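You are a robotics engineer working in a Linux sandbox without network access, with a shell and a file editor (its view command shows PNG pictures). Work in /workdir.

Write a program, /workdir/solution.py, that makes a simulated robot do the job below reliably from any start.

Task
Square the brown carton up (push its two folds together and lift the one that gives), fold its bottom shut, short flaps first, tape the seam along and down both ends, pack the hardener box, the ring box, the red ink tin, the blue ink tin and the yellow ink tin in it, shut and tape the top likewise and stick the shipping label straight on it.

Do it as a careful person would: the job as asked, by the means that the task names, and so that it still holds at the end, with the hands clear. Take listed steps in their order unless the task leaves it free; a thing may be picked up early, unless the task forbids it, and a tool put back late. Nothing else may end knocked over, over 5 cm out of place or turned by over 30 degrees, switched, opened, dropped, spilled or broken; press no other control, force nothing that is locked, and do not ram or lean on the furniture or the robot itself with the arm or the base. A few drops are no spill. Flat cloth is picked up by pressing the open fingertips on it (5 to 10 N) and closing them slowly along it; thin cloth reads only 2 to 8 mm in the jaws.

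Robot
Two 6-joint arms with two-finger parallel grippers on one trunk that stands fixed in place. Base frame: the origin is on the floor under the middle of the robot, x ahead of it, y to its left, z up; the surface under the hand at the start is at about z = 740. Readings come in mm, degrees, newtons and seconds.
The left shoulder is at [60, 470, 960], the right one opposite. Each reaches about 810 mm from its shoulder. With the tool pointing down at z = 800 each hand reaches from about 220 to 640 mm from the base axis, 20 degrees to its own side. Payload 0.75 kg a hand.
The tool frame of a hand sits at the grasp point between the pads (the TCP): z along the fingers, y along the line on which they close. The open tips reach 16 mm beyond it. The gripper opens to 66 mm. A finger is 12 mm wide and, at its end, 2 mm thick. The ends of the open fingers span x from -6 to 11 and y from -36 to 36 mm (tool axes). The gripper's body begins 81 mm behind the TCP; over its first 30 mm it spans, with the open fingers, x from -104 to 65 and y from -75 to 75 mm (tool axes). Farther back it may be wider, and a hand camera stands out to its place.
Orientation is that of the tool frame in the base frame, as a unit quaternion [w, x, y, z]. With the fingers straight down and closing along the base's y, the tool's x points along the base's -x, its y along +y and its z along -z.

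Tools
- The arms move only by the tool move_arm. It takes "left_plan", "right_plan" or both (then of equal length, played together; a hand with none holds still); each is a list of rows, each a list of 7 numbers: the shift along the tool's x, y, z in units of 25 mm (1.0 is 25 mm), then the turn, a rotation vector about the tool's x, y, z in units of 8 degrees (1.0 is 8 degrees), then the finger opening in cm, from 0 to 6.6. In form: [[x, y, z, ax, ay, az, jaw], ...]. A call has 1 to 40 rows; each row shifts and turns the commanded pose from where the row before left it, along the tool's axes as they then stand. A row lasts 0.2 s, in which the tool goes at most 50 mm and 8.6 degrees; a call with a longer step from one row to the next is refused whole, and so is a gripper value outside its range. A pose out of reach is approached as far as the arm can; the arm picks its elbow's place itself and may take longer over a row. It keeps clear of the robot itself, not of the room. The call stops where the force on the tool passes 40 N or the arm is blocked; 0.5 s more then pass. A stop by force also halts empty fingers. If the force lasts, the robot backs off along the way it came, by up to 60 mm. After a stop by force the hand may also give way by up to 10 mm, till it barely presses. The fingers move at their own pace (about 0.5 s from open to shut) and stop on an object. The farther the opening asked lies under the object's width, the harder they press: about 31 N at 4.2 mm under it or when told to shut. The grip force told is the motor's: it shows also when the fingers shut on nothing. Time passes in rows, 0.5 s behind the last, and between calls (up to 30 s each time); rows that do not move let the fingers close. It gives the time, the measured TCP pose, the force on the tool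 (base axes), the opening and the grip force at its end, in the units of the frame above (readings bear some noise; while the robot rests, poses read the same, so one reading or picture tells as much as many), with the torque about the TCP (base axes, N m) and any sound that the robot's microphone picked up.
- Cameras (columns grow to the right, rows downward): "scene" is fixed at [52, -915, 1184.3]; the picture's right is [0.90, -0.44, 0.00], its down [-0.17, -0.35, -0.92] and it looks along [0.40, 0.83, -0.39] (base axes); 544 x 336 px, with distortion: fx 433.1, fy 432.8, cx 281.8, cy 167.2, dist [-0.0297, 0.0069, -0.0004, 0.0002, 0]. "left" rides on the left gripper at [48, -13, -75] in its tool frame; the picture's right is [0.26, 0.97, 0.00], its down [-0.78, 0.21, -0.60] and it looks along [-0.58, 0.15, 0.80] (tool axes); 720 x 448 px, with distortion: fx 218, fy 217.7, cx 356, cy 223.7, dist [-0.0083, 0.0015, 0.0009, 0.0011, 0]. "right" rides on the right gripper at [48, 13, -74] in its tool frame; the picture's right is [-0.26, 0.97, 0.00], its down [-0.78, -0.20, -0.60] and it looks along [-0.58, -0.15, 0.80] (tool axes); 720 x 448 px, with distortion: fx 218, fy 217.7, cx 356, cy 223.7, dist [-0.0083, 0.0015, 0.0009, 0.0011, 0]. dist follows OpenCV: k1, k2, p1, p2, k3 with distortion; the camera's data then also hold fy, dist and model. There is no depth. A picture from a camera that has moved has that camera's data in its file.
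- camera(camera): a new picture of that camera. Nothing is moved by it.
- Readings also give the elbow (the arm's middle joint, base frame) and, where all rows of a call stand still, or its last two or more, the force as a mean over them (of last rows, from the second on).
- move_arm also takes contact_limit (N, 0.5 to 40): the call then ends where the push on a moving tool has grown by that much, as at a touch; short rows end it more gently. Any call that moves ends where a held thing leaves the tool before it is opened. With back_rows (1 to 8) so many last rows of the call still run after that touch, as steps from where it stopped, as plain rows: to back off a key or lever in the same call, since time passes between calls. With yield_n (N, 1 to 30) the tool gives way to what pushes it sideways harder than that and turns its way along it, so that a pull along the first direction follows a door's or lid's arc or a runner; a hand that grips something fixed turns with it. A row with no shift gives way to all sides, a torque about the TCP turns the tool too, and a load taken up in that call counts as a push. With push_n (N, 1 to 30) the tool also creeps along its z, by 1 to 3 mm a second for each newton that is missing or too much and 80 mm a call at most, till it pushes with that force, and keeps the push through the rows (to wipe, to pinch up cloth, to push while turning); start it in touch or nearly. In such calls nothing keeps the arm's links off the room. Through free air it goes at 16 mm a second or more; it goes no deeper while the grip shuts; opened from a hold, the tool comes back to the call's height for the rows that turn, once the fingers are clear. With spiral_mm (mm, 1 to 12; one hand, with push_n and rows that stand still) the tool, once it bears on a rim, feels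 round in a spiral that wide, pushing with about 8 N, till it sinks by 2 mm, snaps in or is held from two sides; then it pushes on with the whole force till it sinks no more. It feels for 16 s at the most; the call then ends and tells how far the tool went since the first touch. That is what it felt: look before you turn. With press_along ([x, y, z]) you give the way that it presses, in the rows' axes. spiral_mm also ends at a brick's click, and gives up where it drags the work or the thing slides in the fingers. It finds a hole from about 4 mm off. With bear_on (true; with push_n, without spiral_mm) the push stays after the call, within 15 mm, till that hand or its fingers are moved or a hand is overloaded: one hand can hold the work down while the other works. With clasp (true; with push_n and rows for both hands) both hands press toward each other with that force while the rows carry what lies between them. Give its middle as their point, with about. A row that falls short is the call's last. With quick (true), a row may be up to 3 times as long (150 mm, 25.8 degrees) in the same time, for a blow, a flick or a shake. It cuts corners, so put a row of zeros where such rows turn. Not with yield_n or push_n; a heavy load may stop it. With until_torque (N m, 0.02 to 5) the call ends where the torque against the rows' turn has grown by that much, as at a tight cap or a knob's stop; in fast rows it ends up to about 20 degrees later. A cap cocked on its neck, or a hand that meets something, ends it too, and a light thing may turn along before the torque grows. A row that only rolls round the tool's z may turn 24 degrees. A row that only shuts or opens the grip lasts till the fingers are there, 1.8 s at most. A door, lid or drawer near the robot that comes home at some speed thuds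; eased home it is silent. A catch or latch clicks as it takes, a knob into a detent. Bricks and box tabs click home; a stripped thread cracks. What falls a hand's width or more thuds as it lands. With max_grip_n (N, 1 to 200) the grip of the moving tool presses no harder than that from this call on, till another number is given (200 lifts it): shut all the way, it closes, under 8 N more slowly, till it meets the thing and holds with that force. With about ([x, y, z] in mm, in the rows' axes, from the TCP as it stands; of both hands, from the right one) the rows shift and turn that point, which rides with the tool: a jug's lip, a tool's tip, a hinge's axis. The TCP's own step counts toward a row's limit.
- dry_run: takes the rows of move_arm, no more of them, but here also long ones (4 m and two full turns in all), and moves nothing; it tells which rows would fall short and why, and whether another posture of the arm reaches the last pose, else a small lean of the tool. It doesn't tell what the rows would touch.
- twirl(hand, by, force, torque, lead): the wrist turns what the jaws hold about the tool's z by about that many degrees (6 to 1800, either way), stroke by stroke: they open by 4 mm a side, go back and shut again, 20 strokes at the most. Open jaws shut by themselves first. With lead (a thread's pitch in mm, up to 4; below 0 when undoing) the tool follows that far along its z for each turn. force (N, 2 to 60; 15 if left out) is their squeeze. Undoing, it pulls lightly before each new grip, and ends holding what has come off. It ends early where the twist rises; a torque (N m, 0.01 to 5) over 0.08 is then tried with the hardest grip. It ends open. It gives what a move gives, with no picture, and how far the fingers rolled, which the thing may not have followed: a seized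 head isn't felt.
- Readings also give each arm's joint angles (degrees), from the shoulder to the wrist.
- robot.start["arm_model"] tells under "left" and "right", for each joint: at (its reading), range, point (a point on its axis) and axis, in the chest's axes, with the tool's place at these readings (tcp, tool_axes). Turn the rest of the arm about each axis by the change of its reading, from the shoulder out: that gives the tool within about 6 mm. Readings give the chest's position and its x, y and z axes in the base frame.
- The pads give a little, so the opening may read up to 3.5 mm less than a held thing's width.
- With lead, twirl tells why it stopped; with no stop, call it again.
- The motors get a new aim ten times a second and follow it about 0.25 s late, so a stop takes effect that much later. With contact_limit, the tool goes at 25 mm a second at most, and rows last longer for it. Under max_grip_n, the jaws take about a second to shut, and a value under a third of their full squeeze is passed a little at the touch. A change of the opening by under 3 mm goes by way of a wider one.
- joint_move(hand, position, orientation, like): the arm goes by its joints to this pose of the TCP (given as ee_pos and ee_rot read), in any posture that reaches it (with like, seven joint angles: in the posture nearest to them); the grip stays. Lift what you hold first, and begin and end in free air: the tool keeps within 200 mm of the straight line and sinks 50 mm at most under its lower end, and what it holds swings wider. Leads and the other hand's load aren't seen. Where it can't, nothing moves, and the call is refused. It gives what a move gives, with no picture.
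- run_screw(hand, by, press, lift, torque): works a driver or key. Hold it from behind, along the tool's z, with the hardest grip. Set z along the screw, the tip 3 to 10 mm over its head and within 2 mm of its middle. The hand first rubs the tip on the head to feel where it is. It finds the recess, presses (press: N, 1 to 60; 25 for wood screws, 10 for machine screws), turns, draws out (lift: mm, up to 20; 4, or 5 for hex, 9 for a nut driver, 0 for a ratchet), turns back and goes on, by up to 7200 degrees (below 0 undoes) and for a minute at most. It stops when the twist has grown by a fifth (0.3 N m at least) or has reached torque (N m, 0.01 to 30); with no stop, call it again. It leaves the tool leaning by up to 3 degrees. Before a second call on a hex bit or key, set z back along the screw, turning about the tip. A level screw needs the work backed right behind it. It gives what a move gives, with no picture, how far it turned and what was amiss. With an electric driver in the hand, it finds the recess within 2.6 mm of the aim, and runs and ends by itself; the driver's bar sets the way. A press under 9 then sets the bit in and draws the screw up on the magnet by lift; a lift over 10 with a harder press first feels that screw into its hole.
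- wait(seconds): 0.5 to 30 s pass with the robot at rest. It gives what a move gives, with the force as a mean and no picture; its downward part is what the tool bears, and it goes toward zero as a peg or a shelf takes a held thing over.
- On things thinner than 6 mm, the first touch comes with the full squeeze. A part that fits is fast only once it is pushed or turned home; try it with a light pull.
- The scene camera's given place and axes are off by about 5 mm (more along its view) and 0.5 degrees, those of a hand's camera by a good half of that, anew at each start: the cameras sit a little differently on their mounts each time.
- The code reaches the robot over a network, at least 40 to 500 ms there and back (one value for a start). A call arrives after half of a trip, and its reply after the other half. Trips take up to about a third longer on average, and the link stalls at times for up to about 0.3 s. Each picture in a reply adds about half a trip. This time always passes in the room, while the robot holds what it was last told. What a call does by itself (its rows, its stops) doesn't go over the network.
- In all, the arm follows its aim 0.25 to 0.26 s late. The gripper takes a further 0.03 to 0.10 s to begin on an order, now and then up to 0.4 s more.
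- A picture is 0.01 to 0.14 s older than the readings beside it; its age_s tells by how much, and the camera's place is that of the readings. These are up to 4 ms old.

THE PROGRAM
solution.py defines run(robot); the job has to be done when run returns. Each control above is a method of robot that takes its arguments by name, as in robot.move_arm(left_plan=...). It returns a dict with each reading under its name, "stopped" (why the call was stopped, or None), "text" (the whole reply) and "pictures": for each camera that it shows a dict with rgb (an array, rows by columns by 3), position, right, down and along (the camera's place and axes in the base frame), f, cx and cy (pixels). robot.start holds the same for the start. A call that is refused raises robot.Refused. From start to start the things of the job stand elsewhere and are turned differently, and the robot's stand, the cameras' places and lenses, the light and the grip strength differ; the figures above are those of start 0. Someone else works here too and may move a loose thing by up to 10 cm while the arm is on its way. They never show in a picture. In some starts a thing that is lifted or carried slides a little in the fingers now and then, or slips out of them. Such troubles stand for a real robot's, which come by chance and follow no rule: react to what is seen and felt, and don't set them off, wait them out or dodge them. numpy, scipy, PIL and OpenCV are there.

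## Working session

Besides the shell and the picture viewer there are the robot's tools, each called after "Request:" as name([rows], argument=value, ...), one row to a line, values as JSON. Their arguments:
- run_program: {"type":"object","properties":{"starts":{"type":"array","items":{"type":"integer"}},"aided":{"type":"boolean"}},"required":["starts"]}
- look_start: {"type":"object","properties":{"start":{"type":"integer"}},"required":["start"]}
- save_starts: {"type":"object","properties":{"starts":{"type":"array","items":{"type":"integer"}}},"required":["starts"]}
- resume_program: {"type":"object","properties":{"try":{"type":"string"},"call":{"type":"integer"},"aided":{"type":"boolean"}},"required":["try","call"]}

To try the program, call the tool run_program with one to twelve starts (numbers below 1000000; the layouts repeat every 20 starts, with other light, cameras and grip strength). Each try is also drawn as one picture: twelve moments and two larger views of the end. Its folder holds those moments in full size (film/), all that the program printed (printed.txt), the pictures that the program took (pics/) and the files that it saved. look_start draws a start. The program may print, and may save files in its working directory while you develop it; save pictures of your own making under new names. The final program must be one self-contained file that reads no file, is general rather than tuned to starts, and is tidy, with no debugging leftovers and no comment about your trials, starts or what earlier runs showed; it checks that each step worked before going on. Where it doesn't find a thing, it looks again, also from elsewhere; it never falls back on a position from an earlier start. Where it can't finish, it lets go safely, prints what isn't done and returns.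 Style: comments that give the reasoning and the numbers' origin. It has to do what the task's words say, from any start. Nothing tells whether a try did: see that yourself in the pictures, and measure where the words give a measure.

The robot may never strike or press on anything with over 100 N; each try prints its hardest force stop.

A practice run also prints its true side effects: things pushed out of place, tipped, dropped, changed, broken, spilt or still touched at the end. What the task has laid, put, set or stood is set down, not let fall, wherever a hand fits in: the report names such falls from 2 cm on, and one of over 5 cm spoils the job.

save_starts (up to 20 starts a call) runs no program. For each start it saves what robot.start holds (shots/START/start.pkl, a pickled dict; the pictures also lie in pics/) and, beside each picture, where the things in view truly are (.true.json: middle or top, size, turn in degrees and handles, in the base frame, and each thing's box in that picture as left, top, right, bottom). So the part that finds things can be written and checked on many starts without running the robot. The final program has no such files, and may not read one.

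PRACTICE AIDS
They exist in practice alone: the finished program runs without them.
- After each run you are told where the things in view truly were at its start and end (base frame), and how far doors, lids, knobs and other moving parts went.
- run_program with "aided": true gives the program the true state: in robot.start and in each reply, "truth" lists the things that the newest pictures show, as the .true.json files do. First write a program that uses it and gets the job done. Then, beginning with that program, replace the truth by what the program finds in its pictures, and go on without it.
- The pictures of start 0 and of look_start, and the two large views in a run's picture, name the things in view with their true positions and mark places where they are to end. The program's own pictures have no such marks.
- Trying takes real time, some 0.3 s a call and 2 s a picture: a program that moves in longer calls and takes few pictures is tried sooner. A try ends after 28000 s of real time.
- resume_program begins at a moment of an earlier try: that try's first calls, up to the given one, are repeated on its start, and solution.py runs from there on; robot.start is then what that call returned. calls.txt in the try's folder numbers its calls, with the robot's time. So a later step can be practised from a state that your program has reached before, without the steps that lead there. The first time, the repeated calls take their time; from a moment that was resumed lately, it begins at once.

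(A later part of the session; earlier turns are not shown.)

```bash
cd /workdir && ls src tools exp | head -120 && wc -l src/*
```

```text
exp:
all.py
dr1.py
e1.py
e10.py
e11.py
e12.py
e13.py
e14.py
e15.py
e16.py
e17.py
e18.py
e19.py
e2.py
e20.py
e21.py
e22.py
e23.py
e24.py
e25.py
e26.py
e27.py
e28.py
e29.py
e3.py
e4.py
e5.py
e6.py
e7.py
e8.py
e9.py
gd1.py
gd2.py
gd3.py
gd5.py
ly1.py
ly2.py
m9.py
p1.py
p2.py
p3.py
p4.py
p5.py
p6.py
p7.py
pl.py
r1.py
r2.py
r3.py
s1.py
snap_only.py
sq.py
sq1.py
t51.py
ud.py
w1.py

src:
a_geom.py
b_robot.py
c_view.py
d_room.py
dev.py
e_carton.py
f_fit.py
g_things.py
h_survey.py
i_items.py
j_square.py
k_turn.py
l_flaps.py
m_gun.py
m_tape.py
n_pack.py
o_label.py
p_job.py

tools:
calls.py
carry.py
d.sh
lib.py
mock.py
mock_extra.py
mockall.sh
mont.py
routes.py
s.sh
sub.py
tails.py
tape.py
verify.py
wrap.py
   190 src/a_geom.py
   276 src/b_robot.py
   122 src/c_view.py
   227 src/d_room.py
   152 src/dev.py
    81 src/e_carton.py
   183 src/f_fit.py
   217 src/g_things.py
   281 src/h_survey.py
   243 src/i_items.py
   183 src/j_square.py
   146 src/k_turn.py
   129 src/l_flaps.py
   261 src/m_gun.py
   188 src/m_tape.py
   178 src/n_pack.py
   176 src/o_label.py
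   106 src/p_job.py
  3339 total
```

```bash
cd /workdir && cat src/g_things.py && cat tools/lib.py
```

```text
# ----------------------------------------------------------------------------------------------
# The things on the table
# ----------------------------------------------------------------------------------------------

def slab(x, y, z):
    return corners(block(Pose(), x, y, z))


def flat_solids():
    """The flat carton. Its frame sits on the table under the middle of the front wall, x from the
    left fold (-110) to the right one (270). The two end walls slope by 2 degrees. Its dark cut
    edges make it look 0.8 mm larger all round than it is."""
    solids, rim = [], 0.8 * CUBE * (1, 1, 0)
    for left, length, z, rise, hinge in ((-110, 220, 0, 0, LONG_HINGE), (50, 220, 8.8, 0, LONG_HINGE),
                                         (-110, 160, 3.5, 5.3, SHORT_HINGE), (110, 160, 0, 5.3, SHORT_HINGE)):
        frame = Pose((left, 0, z), rot_y(-atan2(rise, length)))
        solids += [frame @ (slab((0, length), (-hinge, hinge), (0, BOARD)) + rim),
                   frame @ (slab((BOARD, length - BOARD), (-hinge - FLAP, hinge + FLAP), (0, BOARD)) + rim)]
    return solids


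FLAT = flat_solids()


def upright(pose):
    return pose.R[2, 2] > 0.5


def on_side(pose):
    return abs(pose.R[2, 2]) < 0.5


class Thing:
    """A rigid thing. `looks` lists its paints, each with the solids that wear it; `body` lists
    the extents of the blocks that it fills, in the frame `lean`; `cue` is a stricter paint to
    search the table for. Its frame sits under it, on what it stands on."""

    sure = 0.4      # the share of its outline that must be seen

    def __init__(self, name, looks, body, yaws=(0,), cue=None, lean=Pose()):
        self.name, self.looks, self.body, self.yaws, self.cue, self.lean = name, looks, body, yaws, cue, lean
        self.pose = None

    @property
    def blocks(self):
        return [block(self.pose @ self.lean, *extents) for extents in self.body]

    @property
    def place(self):
        return vec(*self.pose.p[:2], self.pose.yaw)

    @property
    def size(self):
        return np.ptp(np.array(self.body, float), axis=(0, 2))

    def parts(self, views, pose):
        """Its looks, each with the views that can show it when it lies at about a pose."""
        return [(views, *look) for look in self.looks]

    def fitted(self, views, pose, blocks=(), spread=(15, 15, 0, 0, 0, 10), **options):
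        """Its pose near a given one, and how well that agrees with the views. `spread` is how far
        it may lie off along and about the base's axes."""
        spread = np.array(spread, float) * [1, 1, 1, 1, 1, len(self.yaws) > 1 or on_side(pose)]
        free, looks = spread > 0, self.parts(views, pose)

        def placed(numbers):
            change = np.zeros(6)
            change[free] = numbers
            return pose.moved(change[:3]).turned(from_rotvec(change[3:]))

        def parts(numbers):
            return [(seeing, paint, [placed(numbers) @ solid for solid in solids]) for seeing, paint, solids in looks]

        numbers, agreement = fit(parts, np.zeros(free.sum()), spread[free], [STAND_BLOCK, *blocks], **options)
        return placed(numbers), agreement

    def sought(self, views, blocks=(), **area):
        """Its pose anywhere in an area of the table, and how well that agrees with the views."""
        paint, solids = self.looks[0]
        height = np.mean([solid[:, 2].max() if np.ptp(solid[:, 2]) < 50 else solid[:, 2].mean() for solid in solids])
        plan = Plan(views, self.cue or paint, TABLE + height, blocks=blocks, **area)
        place, _ = plan.match(solids, self.yaws, rim=12)
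        return self.fitted(views, on_table(*place), blocks, reaches=(15, 9, 5, 4))


def flat_carton():
    return Thing("carton", [("card", FLAT)], [((-110, 270), (-130.5, 130.5), (0, 12.3))], range(-180, 0, 3))


def small_box(name, paint, length, width, height):
    extents = (-length / 2, length / 2), (-width / 2, width / 2), (0, height)
    return Thing(name, [(paint, [slab(*extents)])], [extents], range(-90, 90, 6))


LID = drum(0, 0, 22.5, [40])
BAND = [np.array([25.5 * heading(a + end) + z * Z for end in (-15, 15) for z in (26, 34.5)]) for a in range(0, 360, 30)]

# A tin on its side and on its lid: how high its band shows, and its pose from the spot under that.
FALLEN = [(48, Pose((0, 30, 25.5), rot_x(90))), (10, Pose((0, 22, 40), rot_x(180)))]


class InkTin(Thing):
    """51 mm across and 40 high. Its colour is on its lid and on a band round it."""

    def __init__(self, paint):
        body = [((-x, x), (-y, y), (0, 40)) for x, y in ((25.5, 10), (19.5, 19.5), (10, 25.5))]
        super().__init__(f"{paint} ink tin", [(paint, [LID])], body, cue={"blue": "bright blue"}.get(paint, paint))

    def parts(self, views, pose):
        if upright(pose):
            return super().parts(views, pose)
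        faces = [(LID, Z), *((piece, piece.mean(0) * (1, 1, 0)) for piece in BAND)]
        return [([view], self.looks[0][0],
                 [face for face, out in faces if (pose.inv() @ view.pose.p - face[0]) @ out > 0] or [LID])
                for view in views]

    def sought(self, views, blocks=(), **area):
        """After a fall it may lie on its side or stand on its lid; its band then shows where."""
        options, paint = [super().sought(views, blocks, **area)[::-1]], self.looks[0][0]
        for height, fallen in FALLEN if options[0][0] < 0.6 else ():
            plan = Plan(views, self.cue if on_side(fallen) else paint, TABLE + height, blocks=blocks, **area)
            (x, y, _), _ = plan.match([drum(0, 0, 4, [0])], [0], rim=12)
            for yaw in range(0, 360, 40):
                pose = on_table(x, y, yaw) @ fallen
                for reaches in ((15, 9, 5), (5, 3)):
                    pose, agreement = self.fitted(views, pose, blocks, spread=(15, 15, 0, 0, 0, 20), reaches=reaches)
                # The band looks the same from both ends; the lid tells them apart.
                lid = [sample(view.paint(paint), view.project(pose @ (LID * (0.6, 0.6, 1)))).mean() - 0.5
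                       for view in views if (pose.inv() @ view.pose.p)[2] > 70]
                options.append((agreement - 0.15 + np.mean(lid or 0) / 2, pose))
        return roomiest(options)[::-1]


HUB, ROLL = drum(-105.5, 59, 36.5, [55.3]), drum(-105.5, 59, 54.6, [7, 55.5])
# The gun's handle with its rounded edges, and the part of it that a hand that holds it sees.
HANDLE, HANDLE_FRONT = (np.vstack([corner + 4 * SPHERE for corner in slab((end, -166), (26.6, 40.4), (18.4, 40))])
                        for end in (-288, -250))
STRIP = np.array([(x, y, z) for x, y in np.linspace((-57, 84), (-25, 21), 4)
                  for z in (7, 31, 55.5)])      # to the roller
GUN_INSIDES = [("red", np.array([(x, 34, z) for x in range(-283, -165, 23) for z in (23, 36)])),
               ("tape", np.vstack([drum(-105.5, 59, 47, [14, 48])[::3], STRIP[1::3]]))]


class TapeGun(Thing):
    """It lies on its side plate, with the roller over the origin and the handle toward -x."""

    sure = 0.68     # on a wrong side, its handle and a part of its roll give up to 0.58

    def __init__(self):
        body = [((-160, -51), (5, 113), (0, 58)), ((-292, -160), (23, 45), (0, 46)), ((-60, 12), (-12, 40), (0, 56))]
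        super().__init__("tape gun", [("red", [HUB, HANDLE])], body, range(-180, 180, 5))

    def parts(self, views, pose):
        facing = [view for view in views if (pose.inv() @ view.pose.p)[2] > 75]
        return [(facing, "red", [HUB, HANDLE]), ([view for view in views if view not in facing], "red", [HANDLE]),
                (views, "taped card", [ROLL, STRIP])]

    def fitted(self, views, pose, blocks=(), **options):
        plate = [block(pose, x, y, (0, 3)) for x, y in (((-172, -70), (18, 74)), ((-70, 0), (3, 40)))]
        return super().fitted(views, pose, [*blocks, *plate], **options)

    def sought(self, views, blocks=(), **area):
        """After a fall it may lie on any side or lean on something."""
        options = [super().sought(views, blocks, **area)[::-1]]
        for side in range(0, 360, 90) if options[0][0] < self.sure else ():
            pose = self.strewn(views, side, **area)
            for reaches in ((15, 9), (9, 5, 4)):
                pose, agreement = self.fitted(views, pose, blocks, spread=(20, 20, 20, 8, 8, 8), reaches=reaches)
            options.append((agreement - 0.05, pose))
        note("gun options", [option[0] for option in options])
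        return roomiest(options)[::-1]

    @staticmethod
    def strewn(views, side, x, y):
        """Roughly how it lies, if on about that side. Guns are strewn with their handles on lines of
        sight to red pixels; those whose insides show their colours best are strewn round again."""
        chance, middle, places = np.random.default_rng(0), HANDLE.mean(0), [[np.mean(x), np.mean(y), TABLE]]
        for view in views:
            red = np.argwhere(view.paint("red") * view.free > 0.5)[:, ::-1]
            places += [view.at_height(chance.choice(red, 40), TABLE + z) for z in range(10, 200, 6) if len(red)]
        places = np.vstack(places)
        places = places[(x[0] < places[:, 0]) & (places[:, 0] < x[1]) & (y[0] < places[:, 1]) & (places[:, 1] < y[1])]
        guns = np.column_stack([places, chance.normal((0, 0, side), (360, 20, 0), (len(places), 3))])
        for scatter in np.geomspace(14, 2, 10):
            turns, score = Rotation.from_euler("ZYX", guns[:, 3:], degrees=True).as_matrix(), 0
            for view, (paint, inside) in product(views, GUN_INSIDES):
                # The gun's other colour or its grey plate may be in the way; that does not count against it.
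                worth = (view.paint(paint) + view.paint("red") + view.paint("taped card") - 1) * view.free
                points = guns[:, None, :3] + (inside - middle) @ turns.transpose(0, 2, 1)
                pixels, eye = view.project(points), middle + (view.pose.p - guns[:, None, :3]) @ turns
                crossing = inside + (eye - inside) * inside[:, 2:] / (inside - eye)[..., 2:]
                covered = (eye[..., 2] < 0) & (np.abs(crossing[..., :2] - (-86, 42)) < (86, 32)).all(-1)
                shown = np.maximum(sample(worth, pixels) * view.inside(pixels), covered - 1.0)
                score += np.where(points[..., 2] > TABLE, shown, -1).mean(1)
            good = np.argsort(score)[-60:]
            pose = touching(guns[good[-1], :3], turns[good[-1]], middle)
            guns = chance.normal(np.repeat(guns[good], 20, axis=0), scatter * vec(1, 1, 1, 0.5, 0.5, 0))
        return pose


def label_feeder():
    """The origin lies under the label's middle; the label's free end points along -y."""
    deck = [slab((-59, -38), (-27, 79), (75, 75)),
            slab((38, 59), (-27, 79), (75, 75)), slab((-59, 59), (57, 79), (75, 75))]
    return Thing("label feeder", [("dark", deck), ("light", [slab((-38, 38), (-57, 57), (75, 75))])],
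                 [((-60, 60), (-33, 85), (0, 75)), ((-38, 38), (-57, -33), (73, 77))], range(-180, 180, 5))


def leaflet():
    """A card that leans back by 28 degrees from the origin, known by its two lowest pictures."""
    face = Pose(R=rot_y(-62))
    pictures = [face @ slab((13, 80), (-148, -56), (0, 0)),
                face @ [(87, 115, 0), (67, 54, 0), (41, 54, 0), (14, 85, 0), (36, 146, 0), (62, 146, 0)]]
    return Thing("leaflet", [("taped card", pictures)],
                 [((0, 305), (-210, 210), (-150, 5))], range(-30, 31, 4), lean=face)
import pickle,sys,glob,json,os
for _f in sorted(glob.glob('/workdir/src/[a-y]_*.py')): exec(compile(open(_f).read(),_f,'exec'))
np.set_printoptions(precision=1,suppress=True,linewidth=200)
def load(run):
    d=pickle.load(open(run+'/log.pkl','rb'))
    return d['start'],d['log']
def pic(run,e):
    (c,p),=e['reply']['pictures'].items()
    return c,dict(p,rgb=cv2.imread(run+'/'+p['file'])[:,:,::-1])
def aims(st,L):
    """yield (entry, {side:(q,q_aim)}) for the move calls of a whole (not resumed) run"""
    A={s:forward(s,np.delete(st[s+'_joint angles'],2)) for s in SIDES}
    for e in L:
        if e['call']!='move_arm': continue
        r=e['reply'];o={}
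        for s in SIDES:
            q=np.delete(r[s+'_joint angles'],2)
            for row in e['kw'].get(s+'_plan',[]): A[s]=A[s]@Pose(vec(*row[:3])*25,from_rotvec(vec(*row[3:6])*8))
            if r['stopped']: A[s]=forward(s,q)
            o[s]=(q,inverse(s,A[s],q))
        yield e,o
def survey_dir(s): return f'/workdir/runs/{40+s//10:03d}_start{s}'
def all_truth(st,L):
    T={}
    for r in [st]+[e['reply'] for e in L]:
        for t in r.get('truth',[]): T[(t['name'],tuple(t['centre'])) if t['name']=='ink tin' else t['name']]=t
    return T
class _Still:
    def __init__(self,st): self.start=st
def views_of(run,rig=None,want=None):
    st,L=load(run); rig=rig or Rig(_Still(st)); out=[]
    for a in rig.arms.values(): a.read(st)
    for e in L:
        if e['call']=='camera':
            if want is None or e['n'] in want:
                c,p=pic(run,e); v=View(rig,c,p); v.n=e['n']; v.truth=e['reply'].get('truth'); out.append(v)
        elif 'left_joint angles' in e['reply']:
            for a in rig.arms.values(): a.read(e['reply']); a.jaw=a.width
    return rig,out,all_truth(st,L)
def grid(ims,cols):
    h=max(i.shape[0] for i in ims); w=max(i.shape[1] for i in ims); M=np.zeros((h*-(-len(ims)//cols),w*cols,3),np.uint8)
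    for k,i in enumerate(ims): M[k//cols*h:k//cols*h+i.shape[0],k%cols*w:k%cols*w+i.shape[1]]=i if i.ndim==3 else i[...,None]
    return M
def show(ims,cols,sc=1,name='/workdir/tmp/m.png'):
    cv2.imwrite(name,cv2.resize(grid(ims,cols),None,fx=sc,fy=sc,interpolation=cv2.INTER_AREA)[:,:,::-1])
def calibrated(s):
    rig,V,T=views_of(survey_dir(s)); d=pickle.load(open(f'/workdir/tmp/cal{s}.pkl','rb')); rig.white=d['white']
    for k,a in rig.arms.items(): a.offsets,a.sag,b=d['cal'][k]; a.base=Pose(*b)
    for k,m in d['mounts'].items(): rig.mounts[k]=Pose(*m)
    for v in V: v.place()
    return rig,V,T,d['flat']
def drawn(v,parts,blocks=(),reach=4,crop=None,z=2):
    im=cv2.resize(v.rgb,None,fx=z,fy=z,interpolation=cv2.INTER_CUBIC); allp=[]
    for paint,solids in parts:
        o=Outline(v,solids,paint,reach,blocks); at=v.project(o.points(np.vstack(solids)))
        for a,e,op,f in zip(at,o.edge,o.open,o.found):
            if op: cv2.circle(im,tuple(np.int32(np.round((a+.5)*z-.5))),1,(0,255,0) if f and np.linalg.norm(a-e)<2 else (255,0,255),-1); allp.append(a)
    if crop:
        c=np.mean(allp,0) if allp else vec(360,224); x=int(np.clip(c[0]-crop/2,0,v.width-crop)*z); y=int(np.clip(c[1]-crop/2,0,v.height-crop)*z)
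        im=im[y:y+int(crop*z),x:x+int(crop*z)]
    return im
def state(path):
    g=globals(); src=open('/workdir/src/dev.py').read(); g['_pk']=pickle
    exec(src[src.index('def thaw'):src.index('def gauge')],g)
    return thaw(path)[1]
def seen(ck,run,want):
    D=state(ck); rig,V,T=views_of('/workdir/runs/'+run,D['rig'],want); return D,D['bench'],V
def unrolled(v,c):
    s,y=np.meshgrid(np.arange(-215,215.),np.arange(83,-84.,-1)); over=np.maximum(np.abs(s)-HALF_LENGTH,0)
    P=c.pose@np.stack([np.clip(s,-HALF_LENGTH,HALF_LENGTH),y,HALF_HEIGHT-over],-1); N=np.where(over[...,None]>0,np.sign(s)[...,None]*X,Z)@c.pose.R.T
    im=sample(v.rgb,v.project(P))*(((v.pose.p-P)*N).sum(-1)>0)[...,None]; im=np.uint8(255*(im/255)**0.7)
    im[83,::4]=im[59,::8]=im[107,::8]=255
    for k in (-164,-114,114,164): im[::4,215+k]=255
    return im
def note(*a,**k): pass
def tell(*a,**k): pass
def latest(name,pat='runs/[01]*'):
    import re; out={}
    for p in sorted(glob.glob(f'/workdir/{pat}/ck_{name}.pkl')):
        if int(p.split('/')[3][:3])>=88: out[int(re.search(r'start(\d+)',p).group(1))%20]=p[len('/workdir/runs/'):]
    return dict(sorted(out.items()))
```

```bash
cd /workdir && cat src/h_survey.py && sed -n 110,183p src/f_fit.py
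```

```text
# ----------------------------------------------------------------------------------------------
# Survey and calibration
# ----------------------------------------------------------------------------------------------

# The ends of the open fingers as the hands' own cameras show them.
FINGER_ENDS = [np.array([(x, side * (OPEN / 2 + y), z)
                         for z, xs, ys in ((18.5, (-3, 7.1), (1, 2.5)), (-14, (-9.4, 15), (1, 12.3)))
                         for x in xs for y in ys]) for side in (-1, 1)]


def whiten(rig, views):
    """Take the light grey table as each camera's white."""
    spots = np.array([(x, y, TABLE) for x in range(320, 600, 10) for y in range(-700, 350, 10)])
    for camera in rig.white:
        colours = []
        for view in views:
            if view.camera == camera:
                pixels = view.project(spots)
                colours.append(sample(view.rgb, pixels)[view.inside(pixels) & (sample(view.free, pixels) > 0.99)])
        colours = np.vstack(colours)
        low, high = colours.min(1), colours.max(1)
        rig.white[camera] = np.median(colours[(low > 0.75 * high) & (low > 90) & (high < 250)], axis=0)


def portrait(views):
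    """The fingers against a bright ground: each pixel at its brightest in the views of one hand."""
    view = copy.copy(views[0])
    view.rgb, view.paints = np.max([v.rgb for v in views], axis=0), {}
    view.free = np.ones_like(view.free)
    return view


def calibrate(rig, views, place):
    """Fit the errors of joints and camera mounts, with the flat carton's place, to its outline.
    The spreads are the sizes that such errors are said to have."""
    joints, sag, base, mount = [1.2] * 3 + [2.5] * 3, [0.1, 0.15, 0.5, 0.3], [5, 5, 5, 0.3, 0.3], [2, 2, 3] + [0.2] * 3
    spread = [30, 30, 8] + 2 * (joints + sag + base + mount) + [5, 5, 10, 0.5, 0.5, 0.5]

    portraits = [portrait([view for view in views if view.camera == side]) for side in SIDES]

    def parts(numbers):
        _, left, right, scene = np.split(numbers, [3, 24, 45])
        for arm, own in ((rig.left, left), (rig.right, right)):
            arm.offsets, arm.sag = own[:6], np.r_[0, own[6:10], 0]
            arm.base = Pose(own[10:13]).turned(from_rotvec(np.r_[own[13:15], 0]), SHOULDER[arm.side])
            rig.mounts[arm.side] = Pose(own[15:18], from_rotvec(own[18:]))
        rig.mounts["scene"] = Pose(scene[:3], from_rotvec(scene[3:]))
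        for view in views + portraits:
            view.place()
        return ([(views, "card", [on_table(*numbers[:3]) @ solid for solid in FLAT])]
                + [([view], "dark", [view.tool @ end for end in FINGER_ENDS]) for view in portraits])

    numbers, agreement = fit(parts, np.r_[place, np.zeros(48)], spread, [STAND_BLOCK],
                             reaches=(45, 30, 20, 12, 7, 4, 4))
    parts(numbers)
    return numbers[:3], agreement


def table_corner(views):
    """A frame in the table's near left corner, x along its left edge."""
    plan = Plan(views, "light", TABLE, x=(60, 760), y=(-820, 800))
    light = plan.image > 0
    near = np.argmax(light.mean(1) > 0.3 * light.mean(1).max())
    left = np.argmax(np.cumsum((light[near:].mean(0) - 0.5) * (plan.points[0, :, 1] > 200)))
    # Tiles keep each piece of the outline ahead of the cameras.
    tiles = [slab((x, x + 100), (y - 100, y), (0, 0)) for x, y in [(x, 0) for x in range(100, 500, 100)]
             + [(0, y) for y in range(0, -1100, -100)]]
    numbers, _ = fit(lambda numbers: [(views, "light", [on_table(*numbers) @ tile for tile in tiles])],
                     [*plan.points[near, left, :2], 0], [20, 20, 2], [STAND_BLOCK], reaches=(25, 12, 6))
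    return on_table(*numbers)


# Tool places (x, y, z) and attitudes from which the hands see the whole table. They differ in
# every joint, so that the calibration can tell the joints' errors apart.
SURVEY = {"left": [(250, 50, 1000, 15, 150, 180), (250, 300, 950, 60, 90, 150), (450, 250, 1050, 15, 330, 90),
                   (500, 250, 1000, 60, 60, 60), (250, -50, 900, 60, 60, 60), (400, 250, 1050, 30, 180, 0),
                   (350, -50, 1000, 30, 180, 330), (250, 200, 1000, 60, 180, 330)],
          "right": [(500, -300, 950, 15, 180, 60), (450, -200, 1000, 45, 270, 150), (300, -150, 900, 45, 90, 270),
                    (350, -300, 950, 60, 150, 270), (200, -300, 1050, 45, 180, 0), (350, -650, 1100, 0, 0, 180),
                    (220, -580, 1000, 55, 240, 230), (350, -550, 1050, 45, 270, 150)]}
# Until they are found, low things may be anywhere and the leaflet anywhere at the back.
UNKNOWN = [block(Pose(), (0, 900), (-900, 900), (700, 830)), block(Pose(), (620, 900), (-600, 100), (700, 1020))]
WALL = 155.0                # a partition runs along the table's left edge, this far from it
SIGHT = rot_y(-8) @ Z       # the middle of the part of a hand's picture that the fingers leave free


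class Bench:
    """What is where on the table."""

    def __init__(self, rig):
        self.rig = rig
        self.hardener = small_box("hardener box", "orange", 120, 36, 32)
        self.ring_box = small_box("ring box", "green", 75, 56, 24)
        self.tins = [InkTin(paint) for paint in ("red", "blue", "yellow")]
        self.items = [self.ring_box, *self.tins, self.hardener]
        self.carton, self.gun, self.feeder, self.leaflet = flat_carton(), TapeGun(), label_feeder(), leaflet()
        self.table = None
        self.false_alarm = False            # the last look took the carton for moved, and a better one did not
        self.gun_home = None                # where the gun lay
        self.gun_fallen = False             # it has slipped out of the hand since it lay there
        self.gun_hangs = 0                  # the hold, while it hangs by its tail
        self.gun_grip = None                # the tool in the held gun's frame
        self.gun_shift = np.zeros(3)        # how far the loaded hand is off its reading
        self.tails_heard = None             # of a strip that is laid but not yet looked at
        self.in_hand = self.item_grasp = None       # the item in the left hand, and the tool in its frame
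        self.packed = []
        self.label_grip, self.label_laid = None, False

    def blocks(self, *without):
        things = [self.carton, self.gun, self.feeder, self.leaflet, *self.items]
        return [part for thing in things if thing.pose and thing not in (*without, *self.packed, self.in_hand)
                for part in thing.blocks]

    def inset(self, point):
        """How far a point lies inside the table's near and left edges."""
        x, y, _ = self.table.inv() @ point
        return min(x, -y)

    def survey(self):
        rig, views = self.rig, []
        for places in zip(*SURVEY.values()):
            travel(rig, UNKNOWN, **{side: Pose(place[:3], attitude(*place[3:])) for side, place in zip(SIDES, places)})
            views += [rig.look(side) for side in SIDES]
        views.append(rig.look("scene"))
        whiten(rig, views)
        place, _ = Plan(views, "card", TABLE + 10).match(FLAT, self.carton.yaws)
        place, agreement = calibrate(rig, views, place)
        note("calibration", (agreement,))
        if agreement < 0.75:
            raise Trouble("the flat carton was not seen clearly")
        self.carton.pose, self.table = on_table(*place), table_corner(views)
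        rig.left.fixtures = [*ROBOT_BLOCKS, block(self.table, (-900, 900), (WALL, WALL + 200), (0, 900))]
        # The gun and the red tin share a colour, as do the leaflet's pictures and the carton.
        left, right, back = dict(y=(-250, 560)), dict(x=(130, 850), y=(-850, -250)), dict(x=(place[0] + 170, 950))
        for thing, area in [(self.leaflet, back), (self.feeder, left),
                            (self.gun, right), *[(i, left) for i in self.items]]:
            thing.pose, agreement = thing.sought(views, **area)
            if agreement < 0.35:
                self.find(thing, **area)
        self.gun_home = self.gun.pose

    def viewpoint(self, arm, target, azimuth, lean, distance, others=None, sight=None):
        """Joint angles at which a hand's camera looks at a point, from about the given side."""
        options, blocks = [], self.blocks()
        for swerve, tilt, spin, nearer in product((0, -30, 30, -60, 60), (0, -15, 15), range(0, 360, 90), (0, 60)):
            R = attitude(lean + tilt, azimuth + swerve, azimuth + swerve + spin)
            R, way = (R, R @ SIGHT) if sight is None else (R @ axes(sight, X).T, R[:, 2])
            pose = touching(target - (distance - nearer) * way, R, arm.eye.p)
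            room, q = ease(arm, [pose], blocks, held=arm.held, others=others)
            cost = (abs(swerve) + 2 * abs(tilt) + nearer / 2 + spin % 180 / 3 + np.abs(q - arm.q).max() / 5) / 20
            options.append((min(room, 20) - cost, q))
        return best(options, "look", -10)[0]

    def view_from(self, arm, target, azimuth, lean, distance):
        others = balls_of(self.rig.right if arm is self.rig.left else self.rig.left)
        travel(self.rig, self.blocks(), **{arm.side: self.viewpoint(arm, target, azimuth, lean, distance, others)})
        return self.rig.look(arm.side)

    def find(self, thing, **area):
        """Look for a thing from several sides, round where it was last seen."""
        middle = thing.blocks[0][0].p
        arm = self.rig.left if middle[1] > -50 else self.rig.right
        area = area or dict(x=(middle[0] - 220, middle[0] + 220), y=(middle[1] - 300, middle[1] + 300))
        views, found = [self.rig.look("scene")] if arm is self.rig.right else [], []
        if arm.held is None:
            arm.jaw = OPEN
        for swerve, lean in ((0, 30), (70, 30), (-70, 30), (0, 5), (140, 20)):
            with suppress(Trouble):
                views.append(self.view_from(arm, middle, homeward(arm, middle) + swerve, lean, 380))
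                pose, agreement = thing.sought(views, self.blocks(thing), **area)
                note("find", (agreement, pose))
                found.append((agreement, pose))
                if agreement > thing.sure:
                    break
                if agreement > 0.35:
                    thing.pose = pose
                    middle = thing.blocks[0][0].p
        if roomiest(found[-3:])[0] < min(thing.sure, 0.5):
            raise Trouble(f"the {thing.name} was not found")
        thing.pose = roomiest(found[-3:])[1]

    def stayed(self, thing, views, within=8.0):
        """Bring a thing's pose up to date from close by. False if it is not where it was."""
        before = thing.pose
        pose, agreement = thing.fitted(views, before, self.blocks(thing))
        note(thing.name, (agreement, pose.p - before.p))
        if agreement < 0.4:
            self.find(thing)
            return False
        thing.pose = pose
        return np.linalg.norm(pose.p - before.p) < within and abs(wrap(pose.yaw - before.yaw)) < within

    def views_round(self, target, swerves=(0, 40), lean=40, distance=400):
        """Pictures of a point from all three cameras, the hands' so far round from their shoulders.
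        A hand that holds the tape gun stays where it is."""
        rig, ends = self.rig, {}
        others = balls_of(rig.right) if rig.right.load else None
        for arm, swerve in zip(rig.arms.values(), swerves):
            if not arm.load:
                ends[arm.side] = self.viewpoint(arm, target, homeward(arm, target) + swerve, lean, distance, others)
                others = balls_of(arm, ends[arm.side])
        travel(rig, self.blocks(), **ends)
        for arm in rig.arms.values():
            if arm.held is None and arm.jaw < OPEN:
                rig.grip(arm, OPEN)
        return [rig.look(camera) for camera in rig.mounts]

    def sight_carton(self, model, starts, spread, views=()):
        """Find the numbers, near one of the starts, for which model(numbers) is the carton as it
        now stands. Unless the given views show that, the hands go and look, and the place where they
        see most card is tried too: the first two numbers shift the carton. Last of all, its flaps are
        allowed to have been bent."""
        def solids(numbers, shape=model):
            return [corners(part) for part in shape(numbers).blocks]

        def bent(numbers):
            carton = model(numbers[:-8])
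            return carton.but(upper=carton.upper + numbers[-8:-4], lower=carton.lower + numbers[-4:])

        self.carton = model(starts[0])
        blocks, tried = [STAND_BLOCK, *self.blocks(self.carton)], []
        for swerves in (None, (0, 40), (-40, 80))[not views:]:
            if swerves:
                views = [*views, *self.views_round(self.carton.pose.p, swerves)]
                plan = Plan(views, "card", self.carton.pose.p[2], x=(130, 620), y=(-450, 450), blocks=blocks)
                middle = np.median(plan.points[plan.image > plan.image.max() - 0.4], axis=0)
                starts = [*starts, starts[-1] + np.pad((middle - model(starts[-1]).pose.p)[:2], (0, len(spread) - 2))]
            for rough, start in product((False, True), starts):
                guess = cover_best(views, "taped card", solids, start, 3 * np.array(spread)) if rough else start
                numbers, agreement = fit(lambda numbers: [(views, "taped card", solids(numbers))],
                                         guess, spread, blocks)
                note("carton", (agreement, numbers))
                if agreement > 0.62:
                    self.carton = model(numbers)
                    return numbers
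                tried.append((agreement, numbers))
        unbent, numbers = roomiest(tried)
        play = np.where(np.r_[self.carton.upper, self.carton.lower] < 80, 8, 0.1)       # shut flaps stay shut
        numbers, agreement = fit(lambda numbers: [(views, "taped card", solids(numbers, bent))],
                                 np.pad(numbers, (0, 8)), [*spread, *play], blocks)
        note("bent carton", (agreement, numbers))
        if unbent < 0.4 or agreement < 0.6:
            raise Trouble("the carton does not stand as it should")
        self.carton = bent(numbers)
        return numbers[:-8]

    def sight_standing(self, flaps=(3, 3, 3, 3), views=()):
        """Bring the standing carton up to date; `flaps` is how uncertain its upper flaps' angles are."""
        carton = self.carton

        def model(numbers):
            return carton.but(pose=Pose((*numbers[:2], carton.pose.p[2]), rot_z(numbers[2])),
                              shear=numbers[3], upper=numbers[4:])

        self.sight_carton(model, [[*carton.place, carton.shear, *carton.upper]], [20, 20, 8, 4, *flaps], views)
        tell("seen")
        return self.carton

    def carton_stayed(self, views=None):
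        """A last look before the carton is touched, good to about 5 mm. False, with the carton
        found anew, if it is not where it was."""
        carton, views = self.carton, views or [self.rig.look(camera) for camera in self.rig.mounts]
        if isinstance(carton, Thing):
            return self.stayed(carton, views, within=13)

        def model(numbers):
            return carton.but(pose=carton.pose.moved([*numbers[:2], 0]).turned(rot_z(numbers[2])))

        def parts(numbers):
            return [(views, "taped card", [corners(part) for part in model(numbers).blocks])]

        blocks = [STAND_BLOCK, *self.blocks(carton)]
        numbers, agreement = fit(parts, np.zeros(3), [10, 10, 4], blocks, reaches=(15, 9, 5, 4))
        note("carton still", (agreement, numbers))
        if agreement > 0.45 and np.linalg.norm(numbers * (1, 1, 2)) < 8 or self.false_alarm:
            self.false_alarm = False
            return True
        self.false_alarm = np.linalg.norm(self.sight_carton(model, [np.zeros(3)], [30, 30, 8])) < 6
        return False
        outlines = [[Outline(view, solids, paint, reach, blocks) for view in views]
                    for views, paint, solids in parts(start + change * spread)]
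        scale = max(0.7, reach / 6)

        def misses(trial):
            shapes = [np.vstack(solids) for _, _, solids in parts(start + trial * spread)]
            return np.concatenate([o.misses(shape) for shape, group in zip(shapes, outlines) for o in group])

        def cost(trial):
            # Stray edges count less and less. Neighbouring points err alike, hence the 0.4.
            m = misses(trial)
            return np.r_[0.4 * np.sign(m) * np.sqrt(np.log1p((m / scale) ** 2)), trial]

        change = least_squares(cost, change, method="lm", max_nfev=6 * (len(start) + 1),
                               xtol=1e-3, ftol=1e-3).x
    in_sight = sum(o.open.sum() for group in outlines for o in group)
    return start + change * spread, (np.abs(misses(change)) < 2).sum() / max(in_sight, 12)


def cover_best(views, paint, solids, start, spread):
    """A rough fit from far off: the numbers at which solids(numbers) cover most of the paint and
    least else. Each round scatters its trials like the best of the round before."""
    scale, chance = 0.25, np.random.default_rng(0)
    gains = [cv2.resize((2 * view.paint(paint) - 1) * view.free, None, fx=scale, fy=scale,
                        interpolation=cv2.INTER_AREA) for view in views]

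    def gain(numbers):
        total, model = 0.0, solids(numbers)
        for view, worth in zip(views, gains):
            cover = np.zeros_like(worth)
            for solid in model:
                view.fill(cover, solid, 1, scale)
            total += (cover * worth).sum()
        return total

    for _ in range(8):
        good = sorted(chance.normal(start, spread, (120, len(start))), key=gain)[-15:]
        start, spread = np.mean(good, 0), 1.2 * np.std(good, 0)
    return start


class Plan:
    """A paint as seen from above on a level plane: from -1 (absent in all views) to 1."""

    CELL = 3.0

    def __init__(self, views, paint, z, x=(130, 760), y=(-820, 520), blocks=()):
        xs, ys = np.meshgrid(np.arange(*x, self.CELL), np.arange(*y, self.CELL), indexing="ij")
        self.points = np.stack([xs, ys, np.full(xs.shape, z)], -1)
        votes, weights = np.zeros(xs.shape), np.full(xs.shape, 0.1)
        for view in views:
            pixels, ray = view.project(self.points), view.pose.p - self.points
            # Steep views count more: in them an error of height or of tilt shifts things least.
            weight = (view.inside(pixels) * sample(view.free, pixels) * ray[..., 2] ** 2 / (ray ** 2).sum(-1)
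                      * ~hidden(view.pose.p, self.points, [STAND_BLOCK, *blocks]))
            votes += weight * (2 * sample(view.paint(paint), pixels) - 1)
            weights += weight
        self.image = np.float32(votes / weights)

    def match(self, faces, yaws, rim=20):
        """x, y and yaw at which convex faces with a bare rim round them suit best, and how well."""
        half = int((max(np.linalg.norm(face[:, :2], axis=1).max() for face in faces) + rim) / self.CELL) + 1
        padded, best = np.pad(self.image, half), (None, -9)
        for yaw in yaws:
            inner = np.zeros((2 * half + 1,) * 2, np.float32)
            for face in faces:
                cells = (face @ rot_z(yaw).T)[:, 1::-1] / self.CELL + half
                cv2.fillConvexPoly(inner, cv2.convexHull(np.int32(np.round(cells))), 1)
            size = 2 * int(rim / self.CELL) + 1
            outer = cv2.dilate(inner, cv2.getStructuringElement(cv2.MORPH_ELLIPSE, (size, size))) - inner
            score = cv2.matchTemplate(padded, (inner / inner.sum() - outer / outer.sum()) / 2, cv2.TM_CCORR)
            if score.max() > best[1]:
                best = vec(*self.points[np.unravel_index(score.argmax(), score.shape)][:2], yaw), score.max()
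        return best
```

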